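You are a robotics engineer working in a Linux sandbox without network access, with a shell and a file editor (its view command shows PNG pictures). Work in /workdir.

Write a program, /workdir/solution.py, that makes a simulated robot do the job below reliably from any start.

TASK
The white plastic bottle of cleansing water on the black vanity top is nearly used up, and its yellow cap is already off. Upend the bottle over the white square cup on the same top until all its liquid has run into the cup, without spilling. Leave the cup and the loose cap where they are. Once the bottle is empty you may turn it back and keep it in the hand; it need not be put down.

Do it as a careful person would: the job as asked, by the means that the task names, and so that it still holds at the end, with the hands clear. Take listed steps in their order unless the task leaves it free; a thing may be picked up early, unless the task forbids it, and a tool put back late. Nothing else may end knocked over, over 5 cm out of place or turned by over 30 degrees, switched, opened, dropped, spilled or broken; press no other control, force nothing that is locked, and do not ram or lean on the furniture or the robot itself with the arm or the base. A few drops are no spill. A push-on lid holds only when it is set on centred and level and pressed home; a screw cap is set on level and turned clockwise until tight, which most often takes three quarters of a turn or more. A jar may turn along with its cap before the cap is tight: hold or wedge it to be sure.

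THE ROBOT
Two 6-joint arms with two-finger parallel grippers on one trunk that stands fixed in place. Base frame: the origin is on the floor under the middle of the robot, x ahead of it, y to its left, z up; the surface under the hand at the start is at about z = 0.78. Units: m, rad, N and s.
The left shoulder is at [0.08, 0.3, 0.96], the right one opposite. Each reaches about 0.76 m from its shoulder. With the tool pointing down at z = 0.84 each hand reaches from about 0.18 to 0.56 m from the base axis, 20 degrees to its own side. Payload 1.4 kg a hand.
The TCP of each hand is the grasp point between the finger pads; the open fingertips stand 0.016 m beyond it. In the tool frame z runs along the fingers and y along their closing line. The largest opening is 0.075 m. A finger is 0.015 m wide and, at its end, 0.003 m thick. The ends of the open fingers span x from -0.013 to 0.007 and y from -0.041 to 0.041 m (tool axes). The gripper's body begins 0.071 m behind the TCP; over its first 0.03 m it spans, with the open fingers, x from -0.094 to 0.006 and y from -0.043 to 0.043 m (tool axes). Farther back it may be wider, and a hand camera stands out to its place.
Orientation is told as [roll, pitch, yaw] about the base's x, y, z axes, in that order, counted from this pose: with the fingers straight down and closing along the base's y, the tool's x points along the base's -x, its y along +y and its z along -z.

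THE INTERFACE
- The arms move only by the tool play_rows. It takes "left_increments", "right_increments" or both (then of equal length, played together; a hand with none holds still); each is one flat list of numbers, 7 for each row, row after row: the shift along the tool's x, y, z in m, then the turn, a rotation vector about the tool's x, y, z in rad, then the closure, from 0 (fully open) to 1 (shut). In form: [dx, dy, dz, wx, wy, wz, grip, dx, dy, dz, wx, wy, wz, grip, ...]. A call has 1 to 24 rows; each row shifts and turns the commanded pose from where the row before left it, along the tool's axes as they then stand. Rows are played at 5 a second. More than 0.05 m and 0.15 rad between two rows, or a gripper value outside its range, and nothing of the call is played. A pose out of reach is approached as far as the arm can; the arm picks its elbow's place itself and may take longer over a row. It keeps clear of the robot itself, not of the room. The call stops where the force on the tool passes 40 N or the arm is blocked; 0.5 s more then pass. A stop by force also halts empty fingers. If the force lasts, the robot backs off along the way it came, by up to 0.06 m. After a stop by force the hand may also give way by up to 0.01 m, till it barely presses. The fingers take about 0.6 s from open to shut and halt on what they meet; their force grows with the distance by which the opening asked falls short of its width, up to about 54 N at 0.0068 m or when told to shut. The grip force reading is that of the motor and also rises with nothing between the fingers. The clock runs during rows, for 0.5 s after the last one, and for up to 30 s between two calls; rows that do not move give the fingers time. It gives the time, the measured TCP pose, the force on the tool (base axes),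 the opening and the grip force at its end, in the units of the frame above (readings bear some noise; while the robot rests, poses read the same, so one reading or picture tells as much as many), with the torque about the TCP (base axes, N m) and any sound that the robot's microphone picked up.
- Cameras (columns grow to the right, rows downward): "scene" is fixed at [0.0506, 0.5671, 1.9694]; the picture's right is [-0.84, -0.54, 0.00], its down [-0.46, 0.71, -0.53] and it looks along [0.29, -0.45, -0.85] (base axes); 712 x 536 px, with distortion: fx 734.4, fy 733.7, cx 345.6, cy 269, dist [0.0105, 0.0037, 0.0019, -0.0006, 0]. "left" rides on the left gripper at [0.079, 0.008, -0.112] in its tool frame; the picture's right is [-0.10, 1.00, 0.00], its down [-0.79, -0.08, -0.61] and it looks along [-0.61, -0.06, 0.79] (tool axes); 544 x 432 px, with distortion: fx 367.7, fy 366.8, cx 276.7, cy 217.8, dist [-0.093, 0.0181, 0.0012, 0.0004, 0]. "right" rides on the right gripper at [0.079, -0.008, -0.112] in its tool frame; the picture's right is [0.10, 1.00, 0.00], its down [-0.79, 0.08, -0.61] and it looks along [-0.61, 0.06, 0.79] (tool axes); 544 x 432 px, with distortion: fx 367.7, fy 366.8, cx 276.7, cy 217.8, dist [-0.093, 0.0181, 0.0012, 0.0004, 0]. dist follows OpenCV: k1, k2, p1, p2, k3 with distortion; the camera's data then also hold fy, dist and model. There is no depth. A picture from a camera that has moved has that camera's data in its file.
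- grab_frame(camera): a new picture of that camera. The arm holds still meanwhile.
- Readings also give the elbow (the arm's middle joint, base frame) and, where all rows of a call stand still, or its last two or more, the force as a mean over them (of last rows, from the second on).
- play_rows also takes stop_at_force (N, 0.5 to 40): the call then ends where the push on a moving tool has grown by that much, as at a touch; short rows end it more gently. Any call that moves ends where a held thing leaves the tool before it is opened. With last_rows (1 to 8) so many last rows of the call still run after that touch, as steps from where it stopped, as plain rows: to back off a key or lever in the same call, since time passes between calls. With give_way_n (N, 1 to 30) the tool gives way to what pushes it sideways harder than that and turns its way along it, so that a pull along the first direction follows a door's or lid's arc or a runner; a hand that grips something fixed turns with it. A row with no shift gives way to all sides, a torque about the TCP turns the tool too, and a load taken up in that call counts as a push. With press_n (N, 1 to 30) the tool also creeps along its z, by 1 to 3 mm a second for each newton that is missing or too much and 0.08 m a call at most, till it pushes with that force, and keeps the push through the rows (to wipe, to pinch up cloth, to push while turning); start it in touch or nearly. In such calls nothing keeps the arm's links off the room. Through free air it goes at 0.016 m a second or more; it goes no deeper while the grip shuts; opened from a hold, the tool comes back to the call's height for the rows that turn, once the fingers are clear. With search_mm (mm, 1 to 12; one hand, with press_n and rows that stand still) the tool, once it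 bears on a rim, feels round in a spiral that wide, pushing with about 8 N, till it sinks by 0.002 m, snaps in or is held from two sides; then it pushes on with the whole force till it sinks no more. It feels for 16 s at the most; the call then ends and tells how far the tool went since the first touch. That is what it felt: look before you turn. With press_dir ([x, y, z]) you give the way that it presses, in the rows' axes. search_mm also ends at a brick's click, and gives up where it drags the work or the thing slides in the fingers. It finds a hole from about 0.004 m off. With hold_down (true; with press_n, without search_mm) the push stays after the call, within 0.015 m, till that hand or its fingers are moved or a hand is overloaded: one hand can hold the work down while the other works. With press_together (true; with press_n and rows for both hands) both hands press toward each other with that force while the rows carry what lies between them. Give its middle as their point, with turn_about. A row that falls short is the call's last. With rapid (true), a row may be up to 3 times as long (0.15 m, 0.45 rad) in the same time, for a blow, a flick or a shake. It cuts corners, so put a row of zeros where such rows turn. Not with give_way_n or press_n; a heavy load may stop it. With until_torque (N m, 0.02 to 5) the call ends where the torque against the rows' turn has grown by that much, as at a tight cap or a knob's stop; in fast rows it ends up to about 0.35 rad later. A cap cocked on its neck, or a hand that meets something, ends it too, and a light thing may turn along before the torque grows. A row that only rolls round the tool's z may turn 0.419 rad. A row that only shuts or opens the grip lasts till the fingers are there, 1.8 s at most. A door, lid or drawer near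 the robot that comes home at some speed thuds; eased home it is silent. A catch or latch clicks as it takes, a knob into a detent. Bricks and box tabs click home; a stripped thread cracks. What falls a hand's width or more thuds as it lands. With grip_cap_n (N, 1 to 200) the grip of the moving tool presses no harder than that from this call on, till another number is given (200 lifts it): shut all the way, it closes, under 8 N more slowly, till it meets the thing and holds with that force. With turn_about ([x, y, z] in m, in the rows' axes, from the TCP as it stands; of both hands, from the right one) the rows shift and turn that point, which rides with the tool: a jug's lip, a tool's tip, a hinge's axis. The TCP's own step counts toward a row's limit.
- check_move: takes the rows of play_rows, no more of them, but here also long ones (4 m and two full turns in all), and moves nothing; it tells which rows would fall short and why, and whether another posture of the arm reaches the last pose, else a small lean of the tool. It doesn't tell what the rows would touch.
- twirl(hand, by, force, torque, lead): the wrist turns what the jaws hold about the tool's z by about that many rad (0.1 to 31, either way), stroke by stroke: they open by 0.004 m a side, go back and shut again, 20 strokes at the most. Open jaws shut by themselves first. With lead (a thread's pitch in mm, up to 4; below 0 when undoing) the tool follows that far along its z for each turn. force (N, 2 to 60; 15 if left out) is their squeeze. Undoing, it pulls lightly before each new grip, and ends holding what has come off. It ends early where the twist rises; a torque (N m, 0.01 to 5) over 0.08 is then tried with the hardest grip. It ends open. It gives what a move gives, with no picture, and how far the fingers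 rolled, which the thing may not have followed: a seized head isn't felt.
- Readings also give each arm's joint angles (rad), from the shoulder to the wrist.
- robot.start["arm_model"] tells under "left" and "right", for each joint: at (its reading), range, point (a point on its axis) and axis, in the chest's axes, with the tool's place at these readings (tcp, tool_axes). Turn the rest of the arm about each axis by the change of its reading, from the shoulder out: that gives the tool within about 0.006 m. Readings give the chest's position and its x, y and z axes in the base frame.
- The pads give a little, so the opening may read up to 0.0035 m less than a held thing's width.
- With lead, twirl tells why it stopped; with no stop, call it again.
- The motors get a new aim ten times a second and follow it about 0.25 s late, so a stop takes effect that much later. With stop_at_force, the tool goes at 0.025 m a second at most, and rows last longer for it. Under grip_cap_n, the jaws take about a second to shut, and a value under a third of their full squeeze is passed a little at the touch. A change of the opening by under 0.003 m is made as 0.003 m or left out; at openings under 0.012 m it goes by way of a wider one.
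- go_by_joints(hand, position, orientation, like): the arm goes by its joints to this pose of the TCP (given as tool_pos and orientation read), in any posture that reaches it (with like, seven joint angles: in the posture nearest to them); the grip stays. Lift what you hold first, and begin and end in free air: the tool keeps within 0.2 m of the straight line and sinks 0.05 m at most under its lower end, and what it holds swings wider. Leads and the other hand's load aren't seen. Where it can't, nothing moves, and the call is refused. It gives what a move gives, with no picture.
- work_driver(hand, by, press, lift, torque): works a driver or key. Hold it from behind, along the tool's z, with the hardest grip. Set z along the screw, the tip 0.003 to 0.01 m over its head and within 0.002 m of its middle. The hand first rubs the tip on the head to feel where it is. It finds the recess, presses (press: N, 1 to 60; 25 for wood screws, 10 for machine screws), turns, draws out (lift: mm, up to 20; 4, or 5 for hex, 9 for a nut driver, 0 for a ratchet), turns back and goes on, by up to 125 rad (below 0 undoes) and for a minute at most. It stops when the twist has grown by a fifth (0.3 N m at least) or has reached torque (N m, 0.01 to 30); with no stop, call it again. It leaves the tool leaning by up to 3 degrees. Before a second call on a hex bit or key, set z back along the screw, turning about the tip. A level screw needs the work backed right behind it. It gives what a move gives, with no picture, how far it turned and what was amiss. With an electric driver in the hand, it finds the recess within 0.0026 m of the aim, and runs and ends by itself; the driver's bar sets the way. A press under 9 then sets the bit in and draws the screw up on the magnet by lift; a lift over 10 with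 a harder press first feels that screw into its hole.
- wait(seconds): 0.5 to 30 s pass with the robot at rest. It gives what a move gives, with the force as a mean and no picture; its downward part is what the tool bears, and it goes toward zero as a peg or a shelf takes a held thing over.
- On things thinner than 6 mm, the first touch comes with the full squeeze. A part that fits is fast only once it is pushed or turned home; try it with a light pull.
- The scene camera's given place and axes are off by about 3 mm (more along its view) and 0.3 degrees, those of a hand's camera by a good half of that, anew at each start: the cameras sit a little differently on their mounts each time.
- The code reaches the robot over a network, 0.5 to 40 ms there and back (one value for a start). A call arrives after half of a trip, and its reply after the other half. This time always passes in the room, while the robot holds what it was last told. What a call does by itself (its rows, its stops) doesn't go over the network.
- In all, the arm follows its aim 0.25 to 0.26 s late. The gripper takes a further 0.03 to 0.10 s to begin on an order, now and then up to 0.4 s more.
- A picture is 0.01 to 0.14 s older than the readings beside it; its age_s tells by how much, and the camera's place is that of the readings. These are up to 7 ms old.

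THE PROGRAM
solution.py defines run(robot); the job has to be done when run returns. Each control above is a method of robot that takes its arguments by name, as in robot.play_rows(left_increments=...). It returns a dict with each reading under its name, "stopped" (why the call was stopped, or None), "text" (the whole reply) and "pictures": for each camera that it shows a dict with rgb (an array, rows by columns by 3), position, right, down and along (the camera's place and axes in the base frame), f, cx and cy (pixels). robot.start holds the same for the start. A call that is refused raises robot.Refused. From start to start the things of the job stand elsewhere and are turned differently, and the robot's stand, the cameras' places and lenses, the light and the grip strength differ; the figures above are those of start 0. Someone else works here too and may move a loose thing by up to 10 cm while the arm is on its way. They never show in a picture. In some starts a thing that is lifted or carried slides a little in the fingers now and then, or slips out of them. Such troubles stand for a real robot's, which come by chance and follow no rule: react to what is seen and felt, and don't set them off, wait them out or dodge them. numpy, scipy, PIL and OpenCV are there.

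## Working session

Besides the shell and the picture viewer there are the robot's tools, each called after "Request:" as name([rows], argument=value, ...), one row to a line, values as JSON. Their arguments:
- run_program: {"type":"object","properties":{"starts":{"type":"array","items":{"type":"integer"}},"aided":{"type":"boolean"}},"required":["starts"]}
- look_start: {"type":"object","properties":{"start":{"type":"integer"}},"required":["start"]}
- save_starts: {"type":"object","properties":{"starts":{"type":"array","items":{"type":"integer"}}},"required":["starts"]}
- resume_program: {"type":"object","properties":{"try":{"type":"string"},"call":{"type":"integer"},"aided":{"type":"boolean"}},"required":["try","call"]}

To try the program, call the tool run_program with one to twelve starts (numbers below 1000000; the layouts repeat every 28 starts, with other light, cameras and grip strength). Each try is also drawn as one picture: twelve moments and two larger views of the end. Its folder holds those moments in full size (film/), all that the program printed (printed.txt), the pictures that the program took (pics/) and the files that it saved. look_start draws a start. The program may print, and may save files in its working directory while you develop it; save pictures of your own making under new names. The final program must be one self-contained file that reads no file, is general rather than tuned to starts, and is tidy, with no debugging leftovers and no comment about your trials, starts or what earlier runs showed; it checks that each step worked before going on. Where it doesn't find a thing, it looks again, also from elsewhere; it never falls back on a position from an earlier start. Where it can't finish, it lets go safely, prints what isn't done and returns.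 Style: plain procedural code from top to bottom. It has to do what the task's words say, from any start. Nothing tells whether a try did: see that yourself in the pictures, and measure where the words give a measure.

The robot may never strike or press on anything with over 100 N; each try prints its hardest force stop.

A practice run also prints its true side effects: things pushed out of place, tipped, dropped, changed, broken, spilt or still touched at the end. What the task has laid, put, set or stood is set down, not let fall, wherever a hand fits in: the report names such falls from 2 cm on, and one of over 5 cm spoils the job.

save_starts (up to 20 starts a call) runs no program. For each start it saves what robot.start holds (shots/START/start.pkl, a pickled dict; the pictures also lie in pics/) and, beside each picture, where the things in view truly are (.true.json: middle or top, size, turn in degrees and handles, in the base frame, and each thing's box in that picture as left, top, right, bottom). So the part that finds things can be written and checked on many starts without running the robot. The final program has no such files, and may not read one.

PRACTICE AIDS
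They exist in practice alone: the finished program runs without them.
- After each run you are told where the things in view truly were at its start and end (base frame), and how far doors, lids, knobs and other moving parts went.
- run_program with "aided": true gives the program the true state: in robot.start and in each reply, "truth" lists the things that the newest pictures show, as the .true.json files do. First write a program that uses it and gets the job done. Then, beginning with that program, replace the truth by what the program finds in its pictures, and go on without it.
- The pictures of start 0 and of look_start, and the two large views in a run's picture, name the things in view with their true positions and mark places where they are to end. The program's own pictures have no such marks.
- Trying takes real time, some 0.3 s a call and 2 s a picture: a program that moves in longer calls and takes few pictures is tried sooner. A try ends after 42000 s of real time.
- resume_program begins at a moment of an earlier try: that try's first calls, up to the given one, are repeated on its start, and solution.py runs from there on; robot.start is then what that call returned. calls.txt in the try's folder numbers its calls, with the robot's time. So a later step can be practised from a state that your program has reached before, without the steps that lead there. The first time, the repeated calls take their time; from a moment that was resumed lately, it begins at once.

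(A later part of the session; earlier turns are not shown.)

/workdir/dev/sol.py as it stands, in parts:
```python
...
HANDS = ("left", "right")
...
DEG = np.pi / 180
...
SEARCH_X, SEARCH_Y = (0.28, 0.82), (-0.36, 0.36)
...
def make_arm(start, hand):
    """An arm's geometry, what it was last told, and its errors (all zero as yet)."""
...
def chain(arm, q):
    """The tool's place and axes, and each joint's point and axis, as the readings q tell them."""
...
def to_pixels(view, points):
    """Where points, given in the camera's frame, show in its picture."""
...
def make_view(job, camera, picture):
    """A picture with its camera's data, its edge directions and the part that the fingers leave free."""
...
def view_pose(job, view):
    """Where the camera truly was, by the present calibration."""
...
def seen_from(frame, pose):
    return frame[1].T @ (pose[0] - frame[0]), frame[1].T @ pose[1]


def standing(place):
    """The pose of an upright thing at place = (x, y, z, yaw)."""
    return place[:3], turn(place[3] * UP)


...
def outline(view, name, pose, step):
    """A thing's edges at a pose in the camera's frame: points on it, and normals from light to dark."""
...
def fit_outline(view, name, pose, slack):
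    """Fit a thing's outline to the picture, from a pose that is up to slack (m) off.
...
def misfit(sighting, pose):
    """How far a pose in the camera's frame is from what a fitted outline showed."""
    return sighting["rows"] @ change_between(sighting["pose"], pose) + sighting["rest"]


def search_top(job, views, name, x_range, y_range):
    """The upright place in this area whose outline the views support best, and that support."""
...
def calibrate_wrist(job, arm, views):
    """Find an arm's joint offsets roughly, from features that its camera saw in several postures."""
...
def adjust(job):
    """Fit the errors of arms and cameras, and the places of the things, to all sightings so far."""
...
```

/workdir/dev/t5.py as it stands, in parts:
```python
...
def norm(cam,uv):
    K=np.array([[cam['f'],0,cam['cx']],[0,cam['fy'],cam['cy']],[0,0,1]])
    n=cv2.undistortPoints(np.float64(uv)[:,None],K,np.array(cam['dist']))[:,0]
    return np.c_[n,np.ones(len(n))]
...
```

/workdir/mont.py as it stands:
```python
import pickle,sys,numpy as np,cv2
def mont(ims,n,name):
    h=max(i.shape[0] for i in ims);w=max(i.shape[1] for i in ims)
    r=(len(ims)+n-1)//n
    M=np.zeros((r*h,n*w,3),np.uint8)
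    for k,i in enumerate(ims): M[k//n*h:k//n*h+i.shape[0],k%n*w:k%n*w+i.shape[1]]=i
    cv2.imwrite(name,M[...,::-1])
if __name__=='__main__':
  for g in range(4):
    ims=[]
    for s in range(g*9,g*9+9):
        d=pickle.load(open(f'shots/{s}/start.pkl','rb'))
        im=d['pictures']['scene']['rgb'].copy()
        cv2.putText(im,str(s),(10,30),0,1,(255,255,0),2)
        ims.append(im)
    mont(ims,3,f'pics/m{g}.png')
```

Request:
run_program(starts=[1,4,6,12,16,20,22], aided=true)

```text
start 1: the program ran to its end; ended at 24 s after 21 calls; force stops 0; side effects: none; picture: runs/010_start1/film.png
truly, at the start (base frame, m): micellar water bottle middle [0.453, -0.162, 0.846], turned 126.0 degrees; square cup middle [0.458, 0.054, 0.826], turned 123.0 degrees; blush palette lid middle [0.454, -0.275, 0.662], turned to -0.0 degrees (shut 0.0, open 130.0); wide vanity drawer middle [0.522, -0.357, 0.682], slid to 0.024 (shut 0.0, open 0.281); contour palette lid middle [0.463, -0.425, 0.662], turned to -0.0 degrees (shut 0.0, open 130.0); glass plate middle [0.607, -0.509, 0.782], turned -88.0 degrees; lid middle [0.69, -0.09, 0.789], turned -90.0 degrees; top vanity drawer middle [0.542, -0.018, 0.653], slid to 0.0 (shut 0.0, open 0.281); foundation bottle middle [0.792, 0.108, 0.862], turned -90.0 degrees
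truly, at the end (base frame, m): micellar water bottle middle [0.453, -0.162, 0.846], turned 126.0 degrees; square cup middle [0.458, 0.054, 0.826], turned 123.0 degrees
truly, parts that move: blush palette lid turns from 0 (shut) to 130 (open) degrees: -0 at the start, -0 to -0 on the way, -0 at the end; wide vanity drawer slides from 0 (shut) to 281 (open) mm: 24 at the start, 24 to 24 on the way, 24 at the end; contour palette lid turns from 0 (shut) to 130 (open) degrees: -0 at the start, -0 to -0 on the way, -0 at the end; top vanity drawer slides from 0 (shut) to 281 (open) mm: 0 at the start, 0 to 0 on the way, 0 at the end; lash case lid turns from 0 (shut) to 100 (open) degrees: -0 at the start, -0 to -0 on the way, -0 at the end; mirror colour key slides from 0 (shut) to 2 (open) mm: -0 at the start, -0 to -0 on the way, -0 at the end; trinket box lid turns from 0 (shut) to 95 (open) degrees: -0 at the start, -0 to -0 on the way, -0 at the end

start 4: the program ran to its end; ended at 24 s after 21 calls; force stops 0; side effects: none; picture: runs/010_start4/film.png
truly, at the start (base frame, m): micellar water bottle middle [0.672, -0.031, 0.846], turned -93.0 degrees; square cup middle [0.507, 0.03, 0.826], turned 90.0 degrees; contour palette lid middle [0.513, -0.325, 0.662], turned to -0.0 degrees (shut 0.0, open 130.0); wide vanity drawer middle [0.572, -0.257, 0.682], slid to 0.024 (shut 0.0, open 0.281); blush palette lid middle [0.504, -0.175, 0.662], turned to -0.0 degrees (shut 0.0, open 130.0); glass plate middle [0.657, -0.409, 0.782], turned -88.0 degrees; top vanity drawer middle [0.592, 0.082, 0.653], slid to 0.0 (shut 0.0, open 0.281); end vanity drawer middle [0.598, -0.624, 0.682], slid to 0.0 (shut 0.0, open 0.281)
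truly, at the end (base frame, m): micellar water bottle middle [0.672, -0.031, 0.846], turned -93.0 degrees; square cup middle [0.507, 0.03, 0.826], turned 90.0 degrees
truly, parts that move: contour palette lid turns from 0 (shut) to 130 (open) degrees: -0 at the start, -0 to -0 on the way, -0 at the end; wide vanity drawer slides from 0 (shut) to 281 (open) mm: 24 at the start, 24 to 24 on the way, 24 at the end; blush palette lid turns from 0 (shut) to 130 (open) degrees: -0 at the start, -0 to -0 on the way, -0 at the end; top vanity drawer slides from 0 (shut) to 281 (open) mm: 0 at the start, 0 to 0 on the way, 0 at the end; end vanity drawer slides from 0 (shut) to 281 (open) mm: 0 at the start, 0 to 0 on the way, 0 at the end

start 6: the program ran to its end; ended at 24 s after 21 calls; force stops 0; side effects: none; picture: runs/010_start6/film.png
truly, at the start (base frame, m): micellar water bottle middle [0.653, -0.097, 0.846], turned -179.0 degrees; square cup middle [0.435, -0.031, 0.826], turned -89.0 degrees; wide vanity drawer middle [0.522, -0.307, 0.682], slid to 0.024 (shut 0.0, open 0.281); contour palette lid middle [0.463, -0.375, 0.662], turned to -0.0 degrees (shut 0.0, open 130.0); blush palette lid middle [0.454, -0.225, 0.662], turned to -0.0 degrees (shut 0.0, open 130.0); glass plate middle [0.607, -0.459, 0.782], turned -88.0 degrees; top vanity drawer middle [0.542, 0.032, 0.653], slid to 0.0 (shut 0.0, open 0.281); lid middle [0.69, -0.04, 0.789], turned -90.0 degrees; foundation cap middle [0.792, 0.158, 0.911], turned -90.0 degrees; foundation bottle middle [0.792, 0.158, 0.862], turned -90.0 degrees; wedge perfume bottle middle [0.817, -0.232, 0.822], turned -90.0 degrees; cuticle oil cap middle [0.816, -0.191, 0.864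], turned -90.0 degrees; cuticle oil bottle middle [0.816, -0.191, 0.834], turned -90.0 degrees; water jug middle [0.51, 0.71, 0.83], turned -70.0 degrees; concealer tube cap middle [0.796, 0.106, 0.913], turned -90.0 degrees; end vanity drawer middle [0.548, -0.674, 0.682], slid to 0.0 (shut 0.0, open 0.281)
truly, at the end (base frame, m): micellar water bottle middle [0.653, -0.097, 0.846], turned -179.0 degrees; square cup middle [0.435, -0.031, 0.826], turned -89.0 degrees
truly, parts that move: wide vanity drawer slides from 0 (shut) to 281 (open) mm: 24 at the start, 24 to 24 on the way, 24 at the end; contour palette lid turns from 0 (shut) to 130 (open) degrees: -0 at the start, -0 to -0 on the way, -0 at the end; blush palette lid turns from 0 (shut) to 130 (open) degrees: -0 at the start, -0 to -0 on the way, -0 at the end; top vanity drawer slides from 0 (shut) to 281 (open) mm: 0 at the start, 0 to 0 on the way, 0 at the end; end vanity drawer slides from 0 (shut) to 281 (open) mm: 0 at the start, 0 to 0 on the way, 0 at the end; mirror colour key slides from 0 (shut) to 2 (open) mm: -0 at the start, -0 to -0 on the way, -0 at the end; mirror power key slides from 0 (shut) to 2 (open) mm: -0 at the start, -0 to -0 on the way, -0 at the end; trinket box lid turns from 0 (shut) to 95 (open) degrees: -0 at the start, -0 to -0 on the way, -0 at the end

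start 12: the program ran to its end; ended at 24 s after 21 calls; force stops 0; side effects: none; picture: runs/010_start12/film.png
truly, at the start (base frame, m): micellar water bottle middle [0.506, -0.037, 0.846], turned 147.0 degrees; square cup middle [0.607, -0.052, 0.826], turned -157.0 degrees; wide vanity drawer middle [0.522, -0.307, 0.682], slid to 0.024 (shut 0.0, open 0.281); blush palette lid middle [0.454, -0.225, 0.662], turned to -0.0 degrees (shut 0.0, open 130.0); contour palette lid middle [0.463, -0.375, 0.662], turned to -0.0 degrees (shut 0.0, open 130.0); glass plate middle [0.607, -0.459, 0.782], turned -88.0 degrees; top vanity drawer middle [0.542, 0.032, 0.653], slid to 0.0 (shut 0.0, open 0.281); lid middle [0.69, -0.04, 0.789], turned -90.0 degrees; foundation cap middle [0.792, 0.158, 0.911], turned -90.0 degrees; foundation bottle middle [0.792, 0.158, 0.862], turned -90.0 degrees; wedge perfume bottle middle [0.817, -0.232, 0.822], turned -90.0 degrees; cuticle oil cap middle [0.816, -0.191, 0.864], turned -90.0 degrees; cuticle oil bottle middle [0.816, -0.191, 0.834], turned -90.0 degrees; concealer tube cap middle [0.796, 0.106, 0.913], turned -90.0 degrees; serum cap middle [0.79, -0.089, 0.906], turned -90.0 degrees; serum bottle middle [0.79, -0.089, 0.857], turned -90.0 degrees
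truly, at the end (base frame, m): micellar water bottle middle [0.506, -0.037, 0.846], turned 147.0 degrees; square cup middle [0.607, -0.052, 0.826], turned -157.0 degrees
truly, parts that move: wide vanity drawer slides from 0 (shut) to 281 (open) mm: 24 at the start, 24 to 24 on the way, 24 at the end; blush palette lid turns from 0 (shut) to 130 (open) degrees: -0 at the start, -0 to -0 on the way, -0 at the end; contour palette lid turns from 0 (shut) to 130 (open) degrees: -0 at the start, -0 to -0 on the way, -0 at the end; top vanity drawer slides from 0 (shut) to 281 (open) mm: 0 at the start, 0 to 0 on the way, 0 at the end; mirror colour key slides from 0 (shut) to 2 (open) mm: -0 at the start, -0 to -0 on the way, -0 at the end; mirror power key slides from 0 (shut) to 2 (open) mm: -0 at the start, -0 to -0 on the way, -0 at the end; trinket box lid turns from 0 (shut) to 95 (open) degrees: -0 at the start, -0 to -0 on the way, -0 at the end

start 16: the program ran to its end; ended at 24 s after 21 calls; force stops 0; side effects: none; picture: runs/010_start16/film.png
truly, at the start (base frame, m): micellar water bottle middle [0.618, 0.081, 0.846], turned -77.0 degrees; square cup middle [0.531, 0.03, 0.826], turned -166.0 degrees; glass plate middle [0.557, -0.409, 0.782], turned -88.0 degrees; wide vanity drawer middle [0.472, -0.257, 0.682], slid to 0.024 (shut 0.0, open 0.281); contour palette lid middle [0.413, -0.325, 0.662], turned to -0.0 degrees (shut 0.0, open 130.0); contour palette middle [0.413, -0.325, 0.653], turned -99.0 degrees; blush palette lid middle [0.404, -0.175, 0.662], turned to -0.0 degrees (shut 0.0, open 130.0); blush palette middle [0.404, -0.175, 0.653], turned -84.0 degrees; top vanity drawer middle [0.492, 0.082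, 0.653], slid to 0.0 (shut 0.0, open 0.281); foundation cap middle [0.742, 0.208, 0.911], turned -90.0 degrees; foundation bottle middle [0.742, 0.208, 0.862], turned -90.0 degrees; lid middle [0.64, 0.01, 0.789], turned -90.0 degrees; end vanity drawer middle [0.498, -0.624, 0.682], slid to 0.0 (shut 0.0, open 0.281); concealer tube middle [0.746, 0.126, 0.866], turned -90.0 degrees; wedge perfume bottle middle [0.767, -0.182, 0.822], turned -90.0 degrees; cuticle oil cap middle [0.766, -0.141, 0.864], turned -90.0 degrees
truly, at the end (base frame, m): micellar water bottle middle [0.618, 0.081, 0.846], turned -77.0 degrees; square cup middle [0.531, 0.03, 0.826], turned -166.0 degrees; glass plate middle [0.557, -0.409, 0.782], turned -88.0 degrees; black perfume bottle middle [0.733, 0.162, 1.177], turned -90.0 degrees
truly, parts that move: wide vanity drawer slides from 0 (shut) to 281 (open) mm: 24 at the start, 24 to 24 on the way, 24 at the end; contour palette lid turns from 0 (shut) to 130 (open) degrees: -0 at the start, -0 to -0 on the way, -0 at the end; blush palette lid turns from 0 (shut) to 130 (open) degrees: -0 at the start, -0 to -0 on the way, -0 at the end; top vanity drawer slides from 0 (shut) to 281 (open) mm: 0 at the start, 0 to 0 on the way, 0 at the end; end vanity drawer slides from 0 (shut) to 281 (open) mm: 0 at the start, 0 to 0 on the way, 0 at the end; mirror colour key slides from 0 (shut) to 2 (open) mm: -0 at the start, -0 to -0 on the way, -0 at the end; mirror power key slides from 0 (shut) to 2 (open) mm: -0 at the start, -0 to -0 on the way, -0 at the end; mirror dimmer key slides from 0 (shut) to 2 (open) mm: -0 at the start, -0 to -0 on the way, -0 at the end

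start 20: the program ran to its end; ended at 24 s after 21 calls; force stops 0; side effects: none; picture: runs/010_start20/film.png
truly, at the start (base frame, m): micellar water bottle middle [0.388, -0.067, 0.846], turned 171.0 degrees; square cup middle [0.595, 0.12, 0.826], turned -90.0 degrees; wide vanity drawer middle [0.472, -0.307, 0.682], slid to 0.024 (shut 0.0, open 0.281); contour palette lid middle [0.413, -0.375, 0.662], turned to -0.0 degrees (shut 0.0, open 130.0); blush palette lid middle [0.404, -0.225, 0.662], turned to -0.0 degrees (shut 0.0, open 130.0); contour palette middle [0.413, -0.375, 0.653], turned -99.0 degrees; blush palette middle [0.404, -0.225, 0.653], turned -84.0 degrees; glass plate middle [0.557, -0.459, 0.782], turned -88.0 degrees; top vanity drawer middle [0.492, 0.032, 0.653], slid to 0.0 (shut 0.0, open 0.281); foundation cap middle [0.742, 0.158, 0.911], turned -90.0 degrees; foundation bottle middle [0.742, 0.158, 0.862], turned -90.0 degrees; wedge perfume bottle middle [0.767, -0.232, 0.822], turned -90.0 degrees; cuticle oil cap middle [0.766, -0.191, 0.864], turned -90.0 degrees; cuticle oil bottle middle [0.766, -0.191, 0.834], turned -90.0 degrees; concealer tube cap middle [0.746, 0.106, 0.913], turned -90.0 degrees; serum cap middle [0.74, -0.089, 0.906], turned -90.0 degrees
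truly, at the end (base frame, m): micellar water bottle middle [0.388, -0.067, 0.846], turned 171.0 degrees; square cup middle [0.595, 0.12, 0.826], turned -90.0 degrees
truly, parts that move: wide vanity drawer slides from 0 (shut) to 281 (open) mm: 24 at the start, 24 to 24 on the way, 24 at the end; contour palette lid turns from 0 (shut) to 130 (open) degrees: -0 at the start, -0 to -0 on the way, -0 at the end; blush palette lid turns from 0 (shut) to 130 (open) degrees: -0 at the start, -0 to -0 on the way, -0 at the end; top vanity drawer slides from 0 (shut) to 281 (open) mm: 0 at the start, 0 to 0 on the way, 0 at the end; mirror colour key slides from 0 (shut) to 2 (open) mm: -0 at the start, -0 to -0 on the way, -0 at the end; mirror power key slides from 0 (shut) to 2 (open) mm: -0 at the start, -0 to -0 on the way, -0 at the end; lash case lid turns from 0 (shut) to 100 (open) degrees: -0 at the start, -0 to -0 on the way, -0 at the end; end vanity drawer slides from 0 (shut) to 281 (open) mm: 0 at the start, 0 to 0 on the way, 0 at the end

start 22: the program ran to its end; ended at 24 s after 21 calls; force stops 0; side effects: none; picture: runs/010_start22/film.png
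truly, at the start (base frame, m): micellar water bottle middle [0.42, -0.105, 0.846], turned -173.0 degrees; square cup middle [0.405, 0.135, 0.826], turned -23.0 degrees; wide vanity drawer middle [0.472, -0.307, 0.682], slid to 0.024 (shut 0.0, open 0.281); contour palette lid middle [0.413, -0.375, 0.662], turned to -0.0 degrees (shut 0.0, open 130.0); blush palette lid middle [0.404, -0.225, 0.662], turned to -0.0 degrees (shut 0.0, open 130.0); contour palette middle [0.413, -0.375, 0.653], turned -99.0 degrees; blush palette middle [0.404, -0.225, 0.653], turned -84.0 degrees; glass plate middle [0.557, -0.459, 0.782], turned -88.0 degrees; lid middle [0.64, -0.04, 0.789], turned -90.0 degrees; top vanity drawer middle [0.492, 0.032, 0.653], slid to 0.0 (shut 0.0, open 0.281); foundation cap middle [0.742, 0.158, 0.911], turned -90.0 degrees; foundation bottle middle [0.742, 0.158, 0.862], turned -90.0 degrees; wedge perfume bottle middle [0.767, -0.232, 0.822], turned -90.0 degrees; cuticle oil cap middle [0.766, -0.191, 0.864], turned -90.0 degrees; cuticle oil bottle middle [0.766, -0.191, 0.834], turned -90.0 degrees; concealer tube cap middle [0.746, 0.106, 0.913], turned -90.0 degrees
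truly, at the end (base frame, m): micellar water bottle middle [0.42, -0.105, 0.846], turned -173.0 degrees; square cup middle [0.405, 0.135, 0.826], turned -23.0 degrees
truly, parts that move: wide vanity drawer slides from 0 (shut) to 281 (open) mm: 24 at the start, 24 to 24 on the way, 24 at the end; contour palette lid turns from 0 (shut) to 130 (open) degrees: -0 at the start, -0 to -0 on the way, -0 at the end; blush palette lid turns from 0 (shut) to 130 (open) degrees: -0 at the start, -0 to -0 on the way, -0 at the end; top vanity drawer slides from 0 (shut) to 281 (open) mm: 0 at the start, 0 to 0 on the way, 0 at the end; mirror colour key slides from 0 (shut) to 2 (open) mm: -0 at the start, -0 to -0 on the way, -0 at the end; mirror power key slides from 0 (shut) to 2 (open) mm: -0 at the start, -0 to -0 on the way, -0 at the end; lash case lid turns from 0 (shut) to 100 (open) degrees: -0 at the start, -0 to -0 on the way, -0 at the end; trinket box lid turns from 0 (shut) to 95 (open) degrees: -0 at the start, -0 to -0 on the way, -0 at the end
```

```bash
cd /workdir; cat > dev/t11.py <<'E'
import sys,pickle,time,json,glob;sys.path.insert(0,'dev');sys.path.insert(0,'.')
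from sol import *
from mont import mont
np.set_printoptions(precision=2,suppress=True,linewidth=170)
def load(d):
    st,log=pickle.load(open(d+'/log.pkl','rb'))
    job={"reply":st,"arms":{h:make_arm(st,h) for h in HANDS},"scene_errors":np.zeros(6),"stands":[]}
    views=[]
    for cam,r,p in log:
        job['reply']=r;v=make_view(job,cam,p);v['rgb']=p['rgb'];views.append(v)
    T=st['truth'];T=T.get('things',T) if isinstance(T,dict) else T
    tr={n:[t for t in T if t['name']==f][0] for n,f in(('bottle','micellar water bottle'),('cup','square cup'))}
    return job,views,tr
def draw(v,name,pose,col):
    pts,n=outline(v,name,pose,3.)
    for p in to_pixels(v,pts@pose[1].T+pose[0]):cv2.circle(v['im'],tuple(int(x) for x in np.clip(p*16,-1e6,1e6)),10,col,-1,cv2.LINE_AA,4)
if __name__=='__main__':
  for d in sys.argv[1:]:
    job,views,tr=load(d);print(d)
    for v in views:v['im']=v['rgb'].copy()
    for h in HANDS:
        t=time.time();n=calibrate_wrist(job,job['arms'][h],[v for v in views if v['camera']==h]);print(h,n,job['arms'][h]['errors'][:6]/DEG,round(time.time()-t,1))
    for name in('bottle','cup'):
        t=time.time();place,sup=search_top(job,views,name,SEARCH_X,SEARCH_Y);t1=time.time()
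        S=[fit_outline(v,name,seen_from(view_pose(job,v),standing(place)),.012) for v in views]
        print(name,(place[:2]-tr[name]['centre'][:2])*1e3,place[3]/DEG,round(sup,2),round(t1-t,1),round(time.time()-t1,1),np.array([s['score'] if s else -1 for s in S]))
        for s in S:
            if s:draw(s['view'],name,s['pose'],(255,0,0))
        job['stands'].append(dict(place=place,sightings=[s for s in S if s and s['score']>.35],name=name))
    t=time.time();adjust(job);print('adjust',round(time.time()-t,1))
    for s in job['stands']:
        print(s['name'],(s['place'][:3]-np.r_[tr[s['name']]['centre'][:2],.78])*1e3,round(s['place'][3]/DEG,1),np.array([np.linalg.norm(misfit(x,seen_from(view_pose(job,x['view']),standing(s['place'])))) for x in s['sightings']]))
    for h in HANDS:print(job['arms'][h]['errors'][:6]/DEG)
    mont([cv2.resize(v['im'],(544,432))[:300] for v in views[:10]]+[cv2.resize(views[10]['im'],(544,300))],3,'pics/sv_%s.png'%d.split('start')[-1])
E
python3 dev/t11.py runs/009_start0
```

```text
runs/009_start0
left 352 [ 0.    0.19 -0.05 -5.3  -2.21 -0.81] 0.4
right 208 [-0.    0.62  0.41  2.11  2.11  2.63] 0.4
bottle [ 1. -2.] 0.0 5.48 1.7 0.1 [0.41 0.42 0.47 0.71 0.44 0.94 0.93 0.89 0.92 0.94 0.67]
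cup [ 3. -1.] 14.999999999999998 3.54 8.1 0.1 [0.76 0.83 0.66 0.58 0.71 0.66 0.73 0.63 0.75 0.66 0.28]
adjust 0.9
bottle [1.87 0.59 0.9 ] -1.3 [1.7  1.46 0.97 0.67 0.85 0.66 0.75 0.79 1.51 1.05 0.64]
cup [ 4.16  0.29 -0.7 ] 18.1 [9.52 5.81 5.01 3.82 5.7  6.18 3.04 1.96 3.31 2.08]
[-0.28  0.33 -0.06 -5.68 -1.42 -0.9 ]
[-0.32  0.3   0.23  1.95  1.97  2.48]
```

View /workdir/pics/sv_0.png

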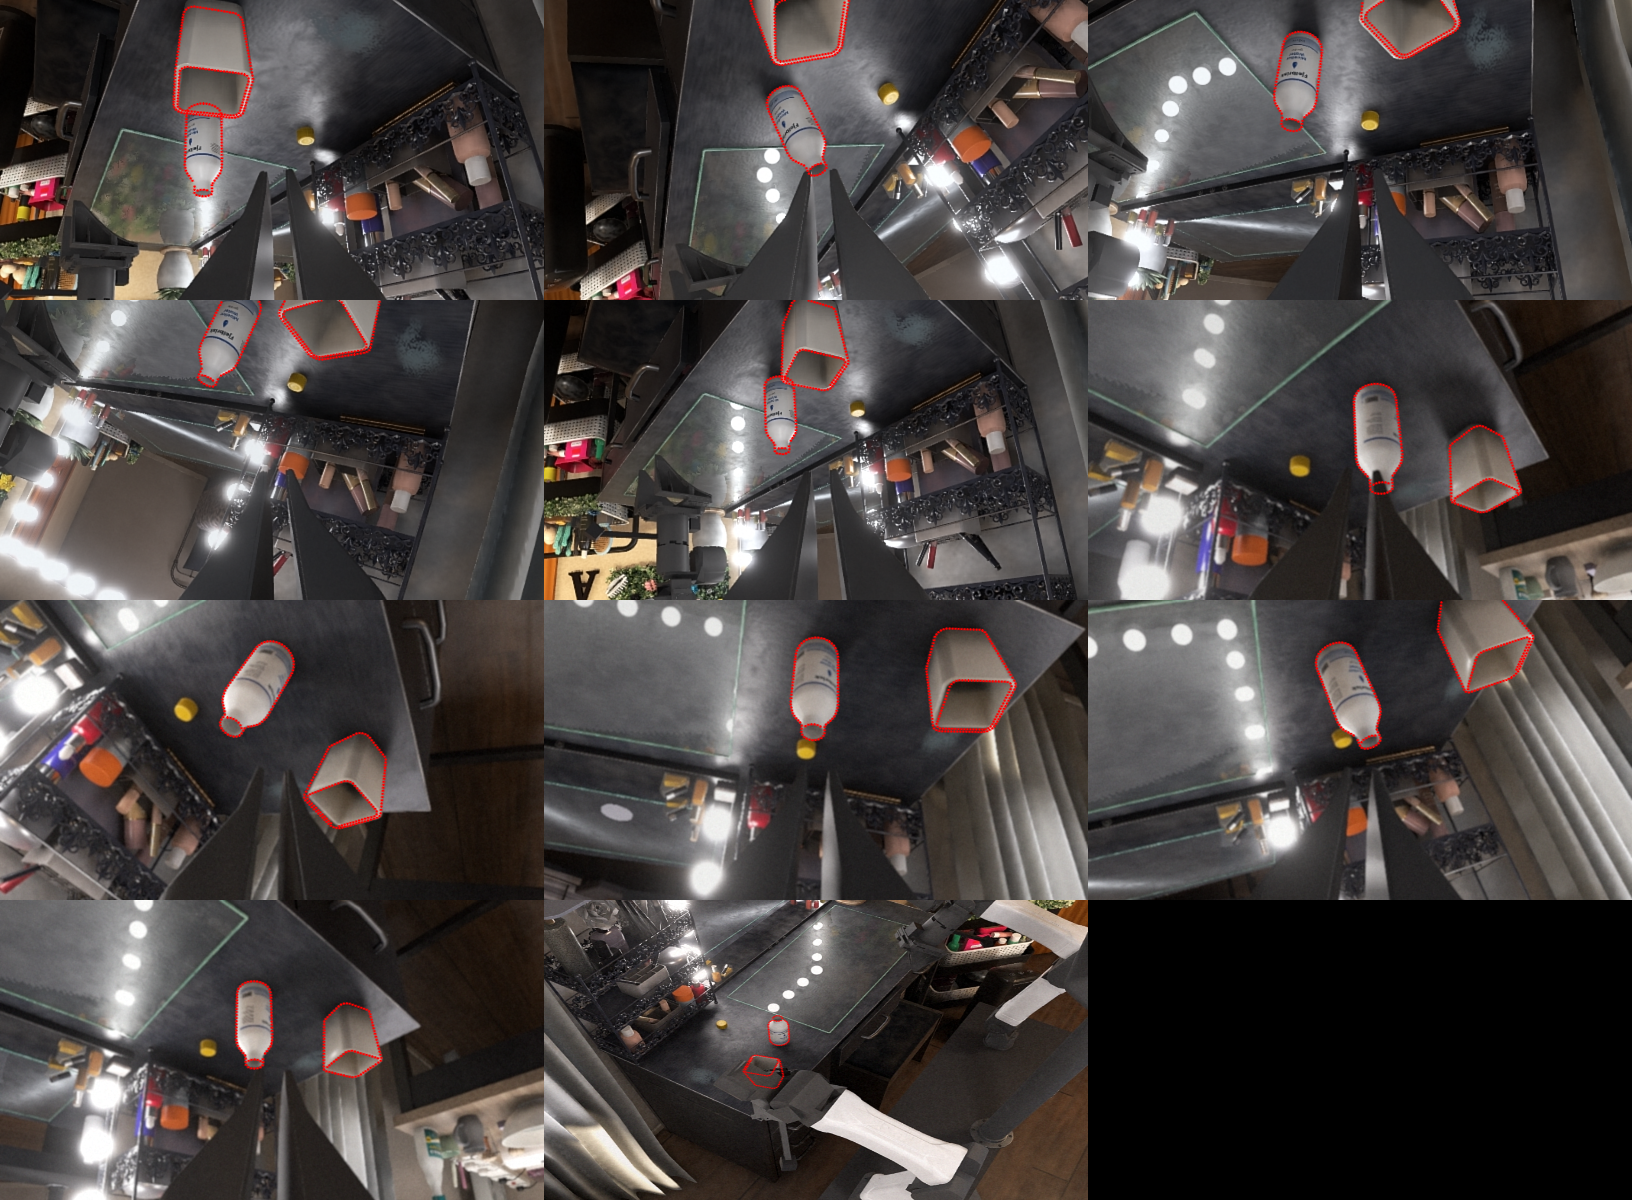

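```bash
cd /workdir; python3 - <<'E'
s=open('dev/t11.py').read()
s=s.replace("""        S=[fit_outline(v,name,seen_from(view_pose(job,v),standing(place)),.012) for v in views]
""","""        alt=[]
        for dy in ([0] if name=='bottle' else [0,np.pi/2]):
            pl=place+[0,0,0,dy];S=[fit_outline(v,name,seen_from(view_pose(job,v),standing(pl)),.012) for v in views]
            alt.append((sum(s['score']*s['shown'] for s in S if s),pl,S))
        if name=='cup':print([round(a[0],2) for a in alt],tr[name].get('turn',tr[name].get('yaw')))
        _,place,S=max(alt,key=lambda a:a[0])
""").replace("place[3]/DEG,round","round(place[3]/DEG),round")
open('dev/t11.py','w').write(s)
E
python3 dev/t11.py runs/009_start0 runs/010_start{1,4,6} > /tmp/a.txt & python3 dev/t11.py runs/010_start{12,16,20,22} > /tmp/b.txt; wait; cat /tmp/a.txt /tmp/b.txt
```

```text
runs/009_start0
left 352 [ 0.    0.19 -0.05 -5.3  -2.21 -0.81] 0.6
right 208 [-0.    0.62  0.41  2.11  2.11  2.63] 0.5
bottle [ 1. -2.] 0 5.48 1.9 0.1 [0.41 0.42 0.47 0.71 0.44 0.94 0.93 0.89 0.92 0.94 0.67]
[np.float64(5.92), np.float64(6.32)] -72.0
cup [ 3. -1.] 105 3.54 8.4 0.3 [0.73 0.85 0.82 0.75 0.74 0.66 0.74 0.81 0.77 0.71 0.31]
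adjust 2.0
bottle [ 1.48 -0.78  0.95] -1.1 [1.21 0.99 1.07 0.72 0.87 0.36 1.09 0.82 1.27 1.14 0.7 ]
cup [ 2.38 -0.04 -0.29] 108.1 [1.14 0.92 0.63 0.81 3.12 0.95 1.09 1.44 0.8  0.88]
[-0.43  0.27 -0.05 -5.73 -1.8  -0.8 ]
[-0.06  0.18  0.14  2.21  2.24  3.12]
runs/010_start1
left 212 [-0.    0.37 -0.07 -1.72  1.04 -7.19] 0.8
right 228 [-0.    0.09  0.12 -1.68  2.77 -0.92] 0.6
bottle [-1. -2.] 0 4.34 1.8 0.1 [ 0.9   0.9   0.7   0.52  0.63  0.92 -1.   -1.    0.88  0.93  0.87]
[np.float64(6.65), np.float64(7.65)] 123.0
cup [-2. -6.] 120 4.54 8.4 0.3 [0.75 0.87 0.86 0.76 0.67 0.68 0.75 0.84 0.79 0.72 0.89]
adjust 1.0
bottle [ 1.77 -0.52 -0.17] 3.7 [0.99 0.48 1.23 1.65 0.96 0.96 1.58 1.06 0.9 ]
cup [ 3.52 -0.39 -0.44] 122.8 [1.83 0.69 1.18 0.54 1.37 1.09 0.86 1.57 0.63 0.32 1.04]
[-0.11  0.35 -0.02 -1.77  1.12 -6.18]
[ 0.34  0.02 -0.12 -1.82  3.07 -0.3 ]
runs/010_start4
left 218 [-0.    0.19  0.03 -0.87  1.9  -3.05] 0.6
right 317 [ 0.    0.93  0.69  0.41 -0.59 -5.17] 0.6
bottle [-4.  3.] 0 4.7 1.9 0.1 [-1.    0.6   0.42  0.45  0.59  0.88  0.89  0.88  0.87  0.86  0.87]
[np.float64(6.54), np.float64(7.65)] 90.0
cup [ 1. -2.] 90 4.59 8.7 0.3 [0.68 0.8  0.77 0.61 0.62 0.57 0.8  0.84 0.85 0.74 0.83]
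adjust 1.4
bottle [ 3.72  1.08 -0.12] -0.4 [0.77 1.15 0.57 0.78 0.9  0.73 1.31 1.24 0.89 0.68]
cup [ 4.53  0.24 -1.79] 89.8 [1.77 1.29 1.34 1.27 0.94 2.74 1.24 1.16 0.83 0.85 0.98]
[-0.07  0.21  0.02 -1.47  2.36 -2.95]
[-0.42  0.4   0.27  0.87 -0.62 -4.82]
runs/010_start6
left 260 [-0.    0.36  0.12 -3.15 -2.32 -5.06] 0.6
right 289 [-0.    0.46  0.28  0.34 -2.99  0.43] 0.5
bottle [-5.  1.] 0 5.12 2.3 0.1 [-1.    0.61  0.55  0.58  0.58  0.89  0.89  0.77  0.89  0.85  0.85]
[np.float64(6.44), np.float64(7.62)] -89.0
cup [-3. -1.] 90 4.49 8.5 0.3 [0.81 0.81 0.82 0.71 0.63 0.7  0.88 0.89 0.83 0.77 0.84]
adjust 1.2
bottle [ 0.61 -0.28  0.41] -0.0 [0.74 0.7  0.79 1.15 1.15 1.28 1.06 0.89 1.12 0.52]
cup [ 0.99 -1.14 -0.46] 90.8 [1.34 1.32 1.91 2.83 0.72 1.61 1.34 0.79 0.7  0.88 1.02]
[-0.67  0.33  0.01 -3.19 -1.95 -4.77]
[-0.81  0.55 -0.03  0.88 -2.65  0.16]
runs/010_start12
left 252 [-0.    0.71  0.26  1.63  1.13 -4.24] 0.7
right 198 [ 0.    0.61  0.37  0.44 -0.38  0.75] 0.4
bottle [-2.  1.] 0 6.51 1.8 0.1 [0.66 0.78 0.76 0.75 0.44 0.88 0.94 0.94 0.94 0.93 0.6 ]
[np.float64(5.71), np.float64(5.55)] -157.0
cup [1. 4.] 30 4.16 8.6 0.2 [-1.    0.65  0.5   0.52  0.38  0.8   0.8   0.7   0.79  0.8   0.62]
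adjust 2.6
bottle [ 0.97 -1.22  0.69] -3.0 [1.34 0.89 1.14 0.91 1.1  1.13 1.27 1.15 1.46 1.39 0.48]
cup [ 1.13 -0.67  0.52] 23.4 [0.64 0.59 1.11 0.82 1.06 0.57 1.03 0.94 0.64 0.86]
[-0.13  0.28  0.03  1.97  1.13 -4.03]
[-0.58  0.58  0.14  0.79 -0.28  1.44]
runs/010_start16
left 275 [ 0.   -0.01  0.28  0.58 -0.85  0.28] 0.6
right 264 [ 0.    0.65  0.71 -1.69 -0.72  2.36] 0.6
bottle [-2. -5.] 0 4.86 1.9 0.1 [0.75 0.85 0.9  0.9  0.74 0.34 0.6  0.61 0.42 0.47 0.63]
[np.float64(7.34), np.float64(6.8)] -166.0
cup [ 1. -2.] 15 5.65 8.9 0.3 [0.58 0.7  0.71 0.69 0.6  0.7  0.79 0.78 0.76 0.72 0.63]
adjust 2.3
bottle [ 1.58 -0.43  0.41] 1.4 [0.93 0.59 0.82 0.99 0.62 2.14 1.83 0.66 0.88 0.67]
cup [ 2.09 -0.04 -0.65] 14.0 [1.35 0.65 0.57 1.14 0.3  1.47 1.1  0.87 0.49 0.74 1.37]
[-0.33  0.34  0.02  0.57 -0.67  1.02]
[-0.41  0.51  0.26 -1.2  -0.67  1.47]
runs/010_start20
left 161 [ 0.   -0.04 -0.22 -0.52  0.77  1.1 ] 0.6
right 208 [ 0.    0.59  0.35 -0.61  1.2  -3.04] 0.6
bottle [-4. -1.] 0 4.65 1.9 0.1 [ 0.9   0.91  0.77 -1.    0.79  0.84  0.93 -1.   -1.    0.84  0.89]
[np.float64(6.12), np.float64(6.8)] -90.0
cup [-3.  0.] 90 4.92 9.1 0.2 [ 0.76  0.83  0.83  0.86  0.84 -1.   -1.    0.85  0.83  0.78  0.64]
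adjust 1.0
bottle [0.15 0.24 0.36] -1.7 [1.11 0.92 0.68 0.22 0.74 0.62 0.45 0.52]
cup [ 1.29 -0.74 -1.11] 89.6 [1.01 0.77 0.85 0.45 0.56 0.65 0.53 0.48 0.88]
[-0.07  0.26 -0.03 -1.05  1.05  1.83]
[-0.09  0.25  0.01 -0.37  1.49 -1.75]
runs/010_start22
left 200 [-0.    0.25  0.19 -2.73  0.69 -0.25] 0.6
right 230 [-0.    0.45  0.23 -3.22  0.99 -3.25] 0.5
bottle [ 0. -3.] 0 4.04 1.9 0.1 [ 0.9   0.88  0.62  0.51  0.53  0.7   0.92 -1.   -1.    0.92  0.78]
[np.float64(3.66), np.float64(4.04)] -23.0
cup [-1.  1.] 150 2.28 8.6 0.2 [ 0.84 -1.   -1.   -1.    0.79  0.74  0.7   0.83 -1.    0.64  0.18]
adjust 0.6
bottle [ 2.17 -0.54  0.28] 3.5 [1.06 0.97 1.21 0.98 0.7  0.67 1.14 0.86 0.65]
cup [ 3.35 -1.01 -0.3 ] 156.4 [0.62 0.73 1.11 0.57 1.24 2.56]
[-0.09  0.28  0.01 -2.89  1.1   0.22]
[-0.25 -0.01  0.03 -2.85  1.33 -1.84]
```

```bash
cd /workdir; grep -v "^{" runs/007_start0/out.txt | cut -c1-170 | awk 'NR<8 || NR>20' | sed 's/  */ /g' | head -40; grep "^{" runs/007_start0/out.txt | sed -n '1p;12p'; python3 - <<'E'
import pickle
L=pickle.load(open('/workdir/runs/007_start0/log.pkl','rb'));print([(a,b) for a,b,c in L if b!='left'])
L=pickle.load(open('/workdir/runs/006_start0/log.pkl','rb'));print([(a,b) for a,b,c in L if b!='left'])
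E
```

```text
 left t 2.8 dp [0. 0.0021 0.0011] dR [ 0.5 -0.1 0.7] q [ 0.077 0.361 1.36 1.229 0.969 -1.002] F [0.3, 0.6, 0.1] w 0.0749 0.0
 right t 6.5 dp [0.0011 0.001 0.0033] dR [ 0.4 -0.2 -0.1] q [ 0.452 -0.047 2.529 -0.613 1.529 -0.063] F [0.6, -1.5, 1.3] w 0.0749 0.1
 right t 8.4 dp [-0.0035 -0.001 -0.0005] dR [ 0.2 0.3 -0.1] q [ 0.452 0.333 2.532 -0.988 1.529 -0.063] F [-1.9, -1.3, 1.6] w 0.0749 0.1
 right t 11.0 dp [-0.0002 -0.0009 0.0036] dR [ 0.7 -0.7 -0.2] q [ 0.449 0.524 2.21 -0.873 1.525 -0.063] F [-2.6, -2.4, 1.2] w 0.0749 0.2
 right t 14.1 dp [ 0.0003 -0.0011 0.0018] dR [ 0.2 -0.2 -0.2] q [ 0.449 0.525 2.203 -0.857 1.527 -0.066] F [-1.9, -1.2, 0.6] w 0.0444 24.7
 right t 16.0 dp [-0.0026 -0.0013 -0.0124] dR [-0.7 1.6 -0.1] q [ 0.45 0.372 2.168 -0.634 1.529 -0.066] F [-0.1, -0.8, -3.3] w 0.0444 25.2
0.0 [ 0.77 0.36 1.9 -0.34 1.57 0. ] 3.6393281236260617 0.1375318980164152
tilt 74 0.044 right t 29.8 dp [-0.0123 -0.0027 -0.0047] dR [-5.8 -0.8 10.3] q [0.873 0.707 1.34 0.431 1.916 1.82 ] F [-5.5, -6.3, -2.0] w 0.0444 25.1
tilt 77 0.038 right t 31.4 dp [-0.013 -0.0036 -0.004 ] dR [-6. -0.9 10.5] q [0.85 0.705 1.335 0.459 1.82 1.822] F [-7.4, -7.3, -2.0] w 0.0444 24.6
tilt 81 0.032 right t 32.9 dp [-0.0123 -0.0042 -0.0014] dR [-5.7 -1.2 10.4] q [0.822 0.705 1.332 0.473 1.721 1.826] F [-0.1, 1.8, -1.6] w 0.0444 24.7
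tilt 84 0.029 right t 34.5 dp [-0.0118 -0.0053 0.0001] dR [-5.7 -1.1 10.4] q [0.794 0.709 1.316 0.503 1.625 1.827] F [-3.4, -3.8, -1.4] w 0.0444 25.0
tilt 88 0.026 right t 36.0 dp [-0.011 -0.0054 0.001 ] dR [-5.7 -1.2 10.2] q [0.768 0.717 1.295 0.531 1.529 1.827] F [-5.4, -4.8, -0.3] w 0.0444 24.2
tilt 92 0.024 right t 37.5 dp [-0.0105 -0.0037 0.0027] dR [-5.3 -1.5 10.3] q [0.742 0.731 1.274 0.55 1.431 1.826] F [2.8, 2.1, -0.5] w 0.0444 25.2
tilt 96 0.021 right t 39.1 dp [-0.0094 -0.0048 0.0027] dR [-5.4 -1.6 10.1] q [0.714 0.745 1.258 0.569 1.337 1.822] F [-2.5, -1.4, -0.1] w 0.0444 25.0
tilt 100 0.018 right t 40.6 dp [-0.0093 -0.0052 0.0032] dR [-5.4 -1.5 9.9] q [0.686 0.763 1.241 0.59 1.239 1.819] F [1.3, 2.1, 0.8] w 0.0444 24.8
tilt 104 0.015 right t 42.2 dp [-0.0095 -0.0048 0.002 ] dR [-5.5 -1.6 9.9] q [0.661 0.784 1.23 0.599 1.147 1.812] F [-5.1, -3.3, -1.7] w 0.0444 25.4
tilt 108 0.016 right t 43.7 dp [-0.0078 -0.0041 0.0041] dR [-5.3 -1.5 9.7] q [0.634 0.81 1.185 0.637 1.047 1.801] F [-1.9, -0.5, 0.4] w 0.0444 24.4
tilt 113 0.020 right t 45.2 dp [-0.0076 -0.0028 0.0038] dR [-5.4 -1.5 9.7] q [0.613 0.838 1.14 0.681 0.955 1.789] F [-7.0, -2.9, -0.6] w 0.0444 24.8
tilt 117 0.024 right t 46.8 dp [-0.0063 -0.0019 0.0038] dR [-5.5 -1.6 9.9] q [0.588 0.876 1.077 0.737 0.859 1.765] F [-7.1, -2.9, -0.9] w 0.0444 24.8
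tilt 122 0.028 right t 48.3 dp [-0.0056 -0.0016 0.0046] dR [-5.4 -2. 10. ] q [0.565 0.909 1.025 0.785 0.764 1.738] F [-2.3, -0.1, 0.3] w 0.0444 25.4
tilt 126 0.032 right t 49.9 dp [-0.0051 -0.0006 0.0051] dR [-5.2 -1.6 9.7] q [0.546 0.955 0.96 0.845 0.667 1.716] F [-3.5, -1.2, 0.4] w 0.0444 25.2
tilt 131 0.036 right t 51.4 dp [-0.005 -0.0001 0.005 ] dR [-5.4 -1.5 10.1] q [0.529 1.019 0.852 0.949 0.572 1.662] F [0.2, 0.6, 0.1] w 0.0444 25.0
tilt 135 0.040 right t 53.0 dp [-0.0038 0.0011 0.006 ] dR [-5.3 -1.9 10. ] q [0.513 1.105 0.705 1.08 0.482 1.595] F [-13.5, -4.0, -0.7] w 0.0444 24.8
tilt 140 0.044 right t 54.5 dp [-0.0035 0.0008 0.0058] dR [-5.8 -1.9 10.2] q [0.499 1.295 0.346 1.365 0.401 1.492] F [-5.2, -1.5, 1.0] w 0.0444 25.7
tilt 145 0.048 right t 55.9 dp [-0.0069 0.0038 0.002 ] dR [-7.8 -3.6 8.3] q [0.496 1.326 0.3 1.415 0.365 1.457] F [-1.6, -0.7, 0.5] w 0.0444 25.4
tilt 149 0.052 right t 57.4 dp [-0.0137 0.0051 -0.002 ] dR [-9.4 -4.5 6.3] q [0.492 1.314 0.351 1.438 0.318 1.403] F [-1.1, 0.0, 0.8] w 0.0444 24.8
{'name': 'micellar water bottle', 'centre': [0.532, -0.072, 0.847], 'size': [0.048, 0.048, 0.133], 'yaw': -111.0, 'tilt': 1, 'foot_top_z': [0.78, 0.914]}
{'name': 'micellar water bottle', 'centre': [0.441, 0.145, 0.913], 'size': [0.048, 0.048, 0.133], 'yaw': -152.0, 'tilt': 98, 'foot_top_z': [0.872, 0.955]}
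[('pre', 'right'), ('pre', 'right'), ('at', 'right'), ('grip', 'right'), ('lift', 'right'), ('ready', 'right'), ('inv', 'right'), ('inv', 'scene')]
[('pre', 'right'), ('pre', 'right'), ('at', 'right'), ('grip', 'right'), ('lift', 'right'), ('inv', 'right'), ('inv', 'scene')]
```

```bash
cd /workdir; cat > dev/t12.py <<'E'
import sys,pickle;sys.path.insert(0,'dev')
from sol import *
np.set_printoptions(precision=3,suppress=True,linewidth=150)
st=pickle.load(open('shots/0/start.pkl','rb'))
for h in HANDS:
    arm=make_arm(st,h);t,a,p,d=chain(arm,np.array([0,.5,1.5,0,np.pi/2,0]));print(t,'\n',np.c_[p,d])
E
python3 dev/t12.py; grep "^{" runs/007_start0/out.txt | tail -3; python3 - <<'E'
import pickle,sys;sys.path.insert(0,'/workdir')
from mont import mont
L=pickle.load(open('/workdir/runs/007_start0/log.pkl','rb'))
mont([c['pictures'][b]['rgb'] for a,b,c in L if b=='right'][1:],3,'/workdir/pics/own.png')
E
```

```text
[0.655 0.3   1.004] 
 [[ 0.06   0.3    0.919  0.     0.    -1.   ]
 [ 0.08   0.3    0.96  -0.     1.     0.   ]
 [ 0.207  0.3    1.192 -0.     1.    -0.   ]
 [ 0.454  0.3    1.144 -0.     1.    -0.   ]
 [ 0.538  0.3    1.149  0.416  0.     0.909]
 [ 0.554  0.3    1.099 -0.909 -0.     0.416]]
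[ 0.655 -0.3    1.004] 
 [[ 0.06  -0.3    0.919  0.     0.     1.   ]
 [ 0.08  -0.3    0.96  -0.     1.     0.   ]
 [ 0.207 -0.3    1.192 -0.     1.    -0.   ]
 [ 0.454 -0.3    1.144 -0.     1.    -0.   ]
 [ 0.538 -0.3    1.149 -0.416 -0.    -0.909]
 [ 0.554 -0.3    1.099  0.909  0.    -0.416]]
{'name': 'micellar water bottle', 'centre': [0.443, 0.111, 0.974], 'size': [0.048, 0.048, 0.133], 'yaw': -116.0, 'tilt': 134, 'foot_top_z': [0.904, 1.045]}
{'name': 'micellar water bottle', 'centre': [0.439, 0.109, 0.976], 'size': [0.048, 0.048, 0.133], 'yaw': -114.0, 'tilt': 136, 'foot_top_z': [0.905, 1.047]}
{'name': 'micellar water bottle', 'centre': [0.435, 0.103, 0.977], 'size': [0.048, 0.048, 0.133], 'yaw': -112.0, 'tilt': 139, 'foot_top_z': [0.905, 1.05]}
```

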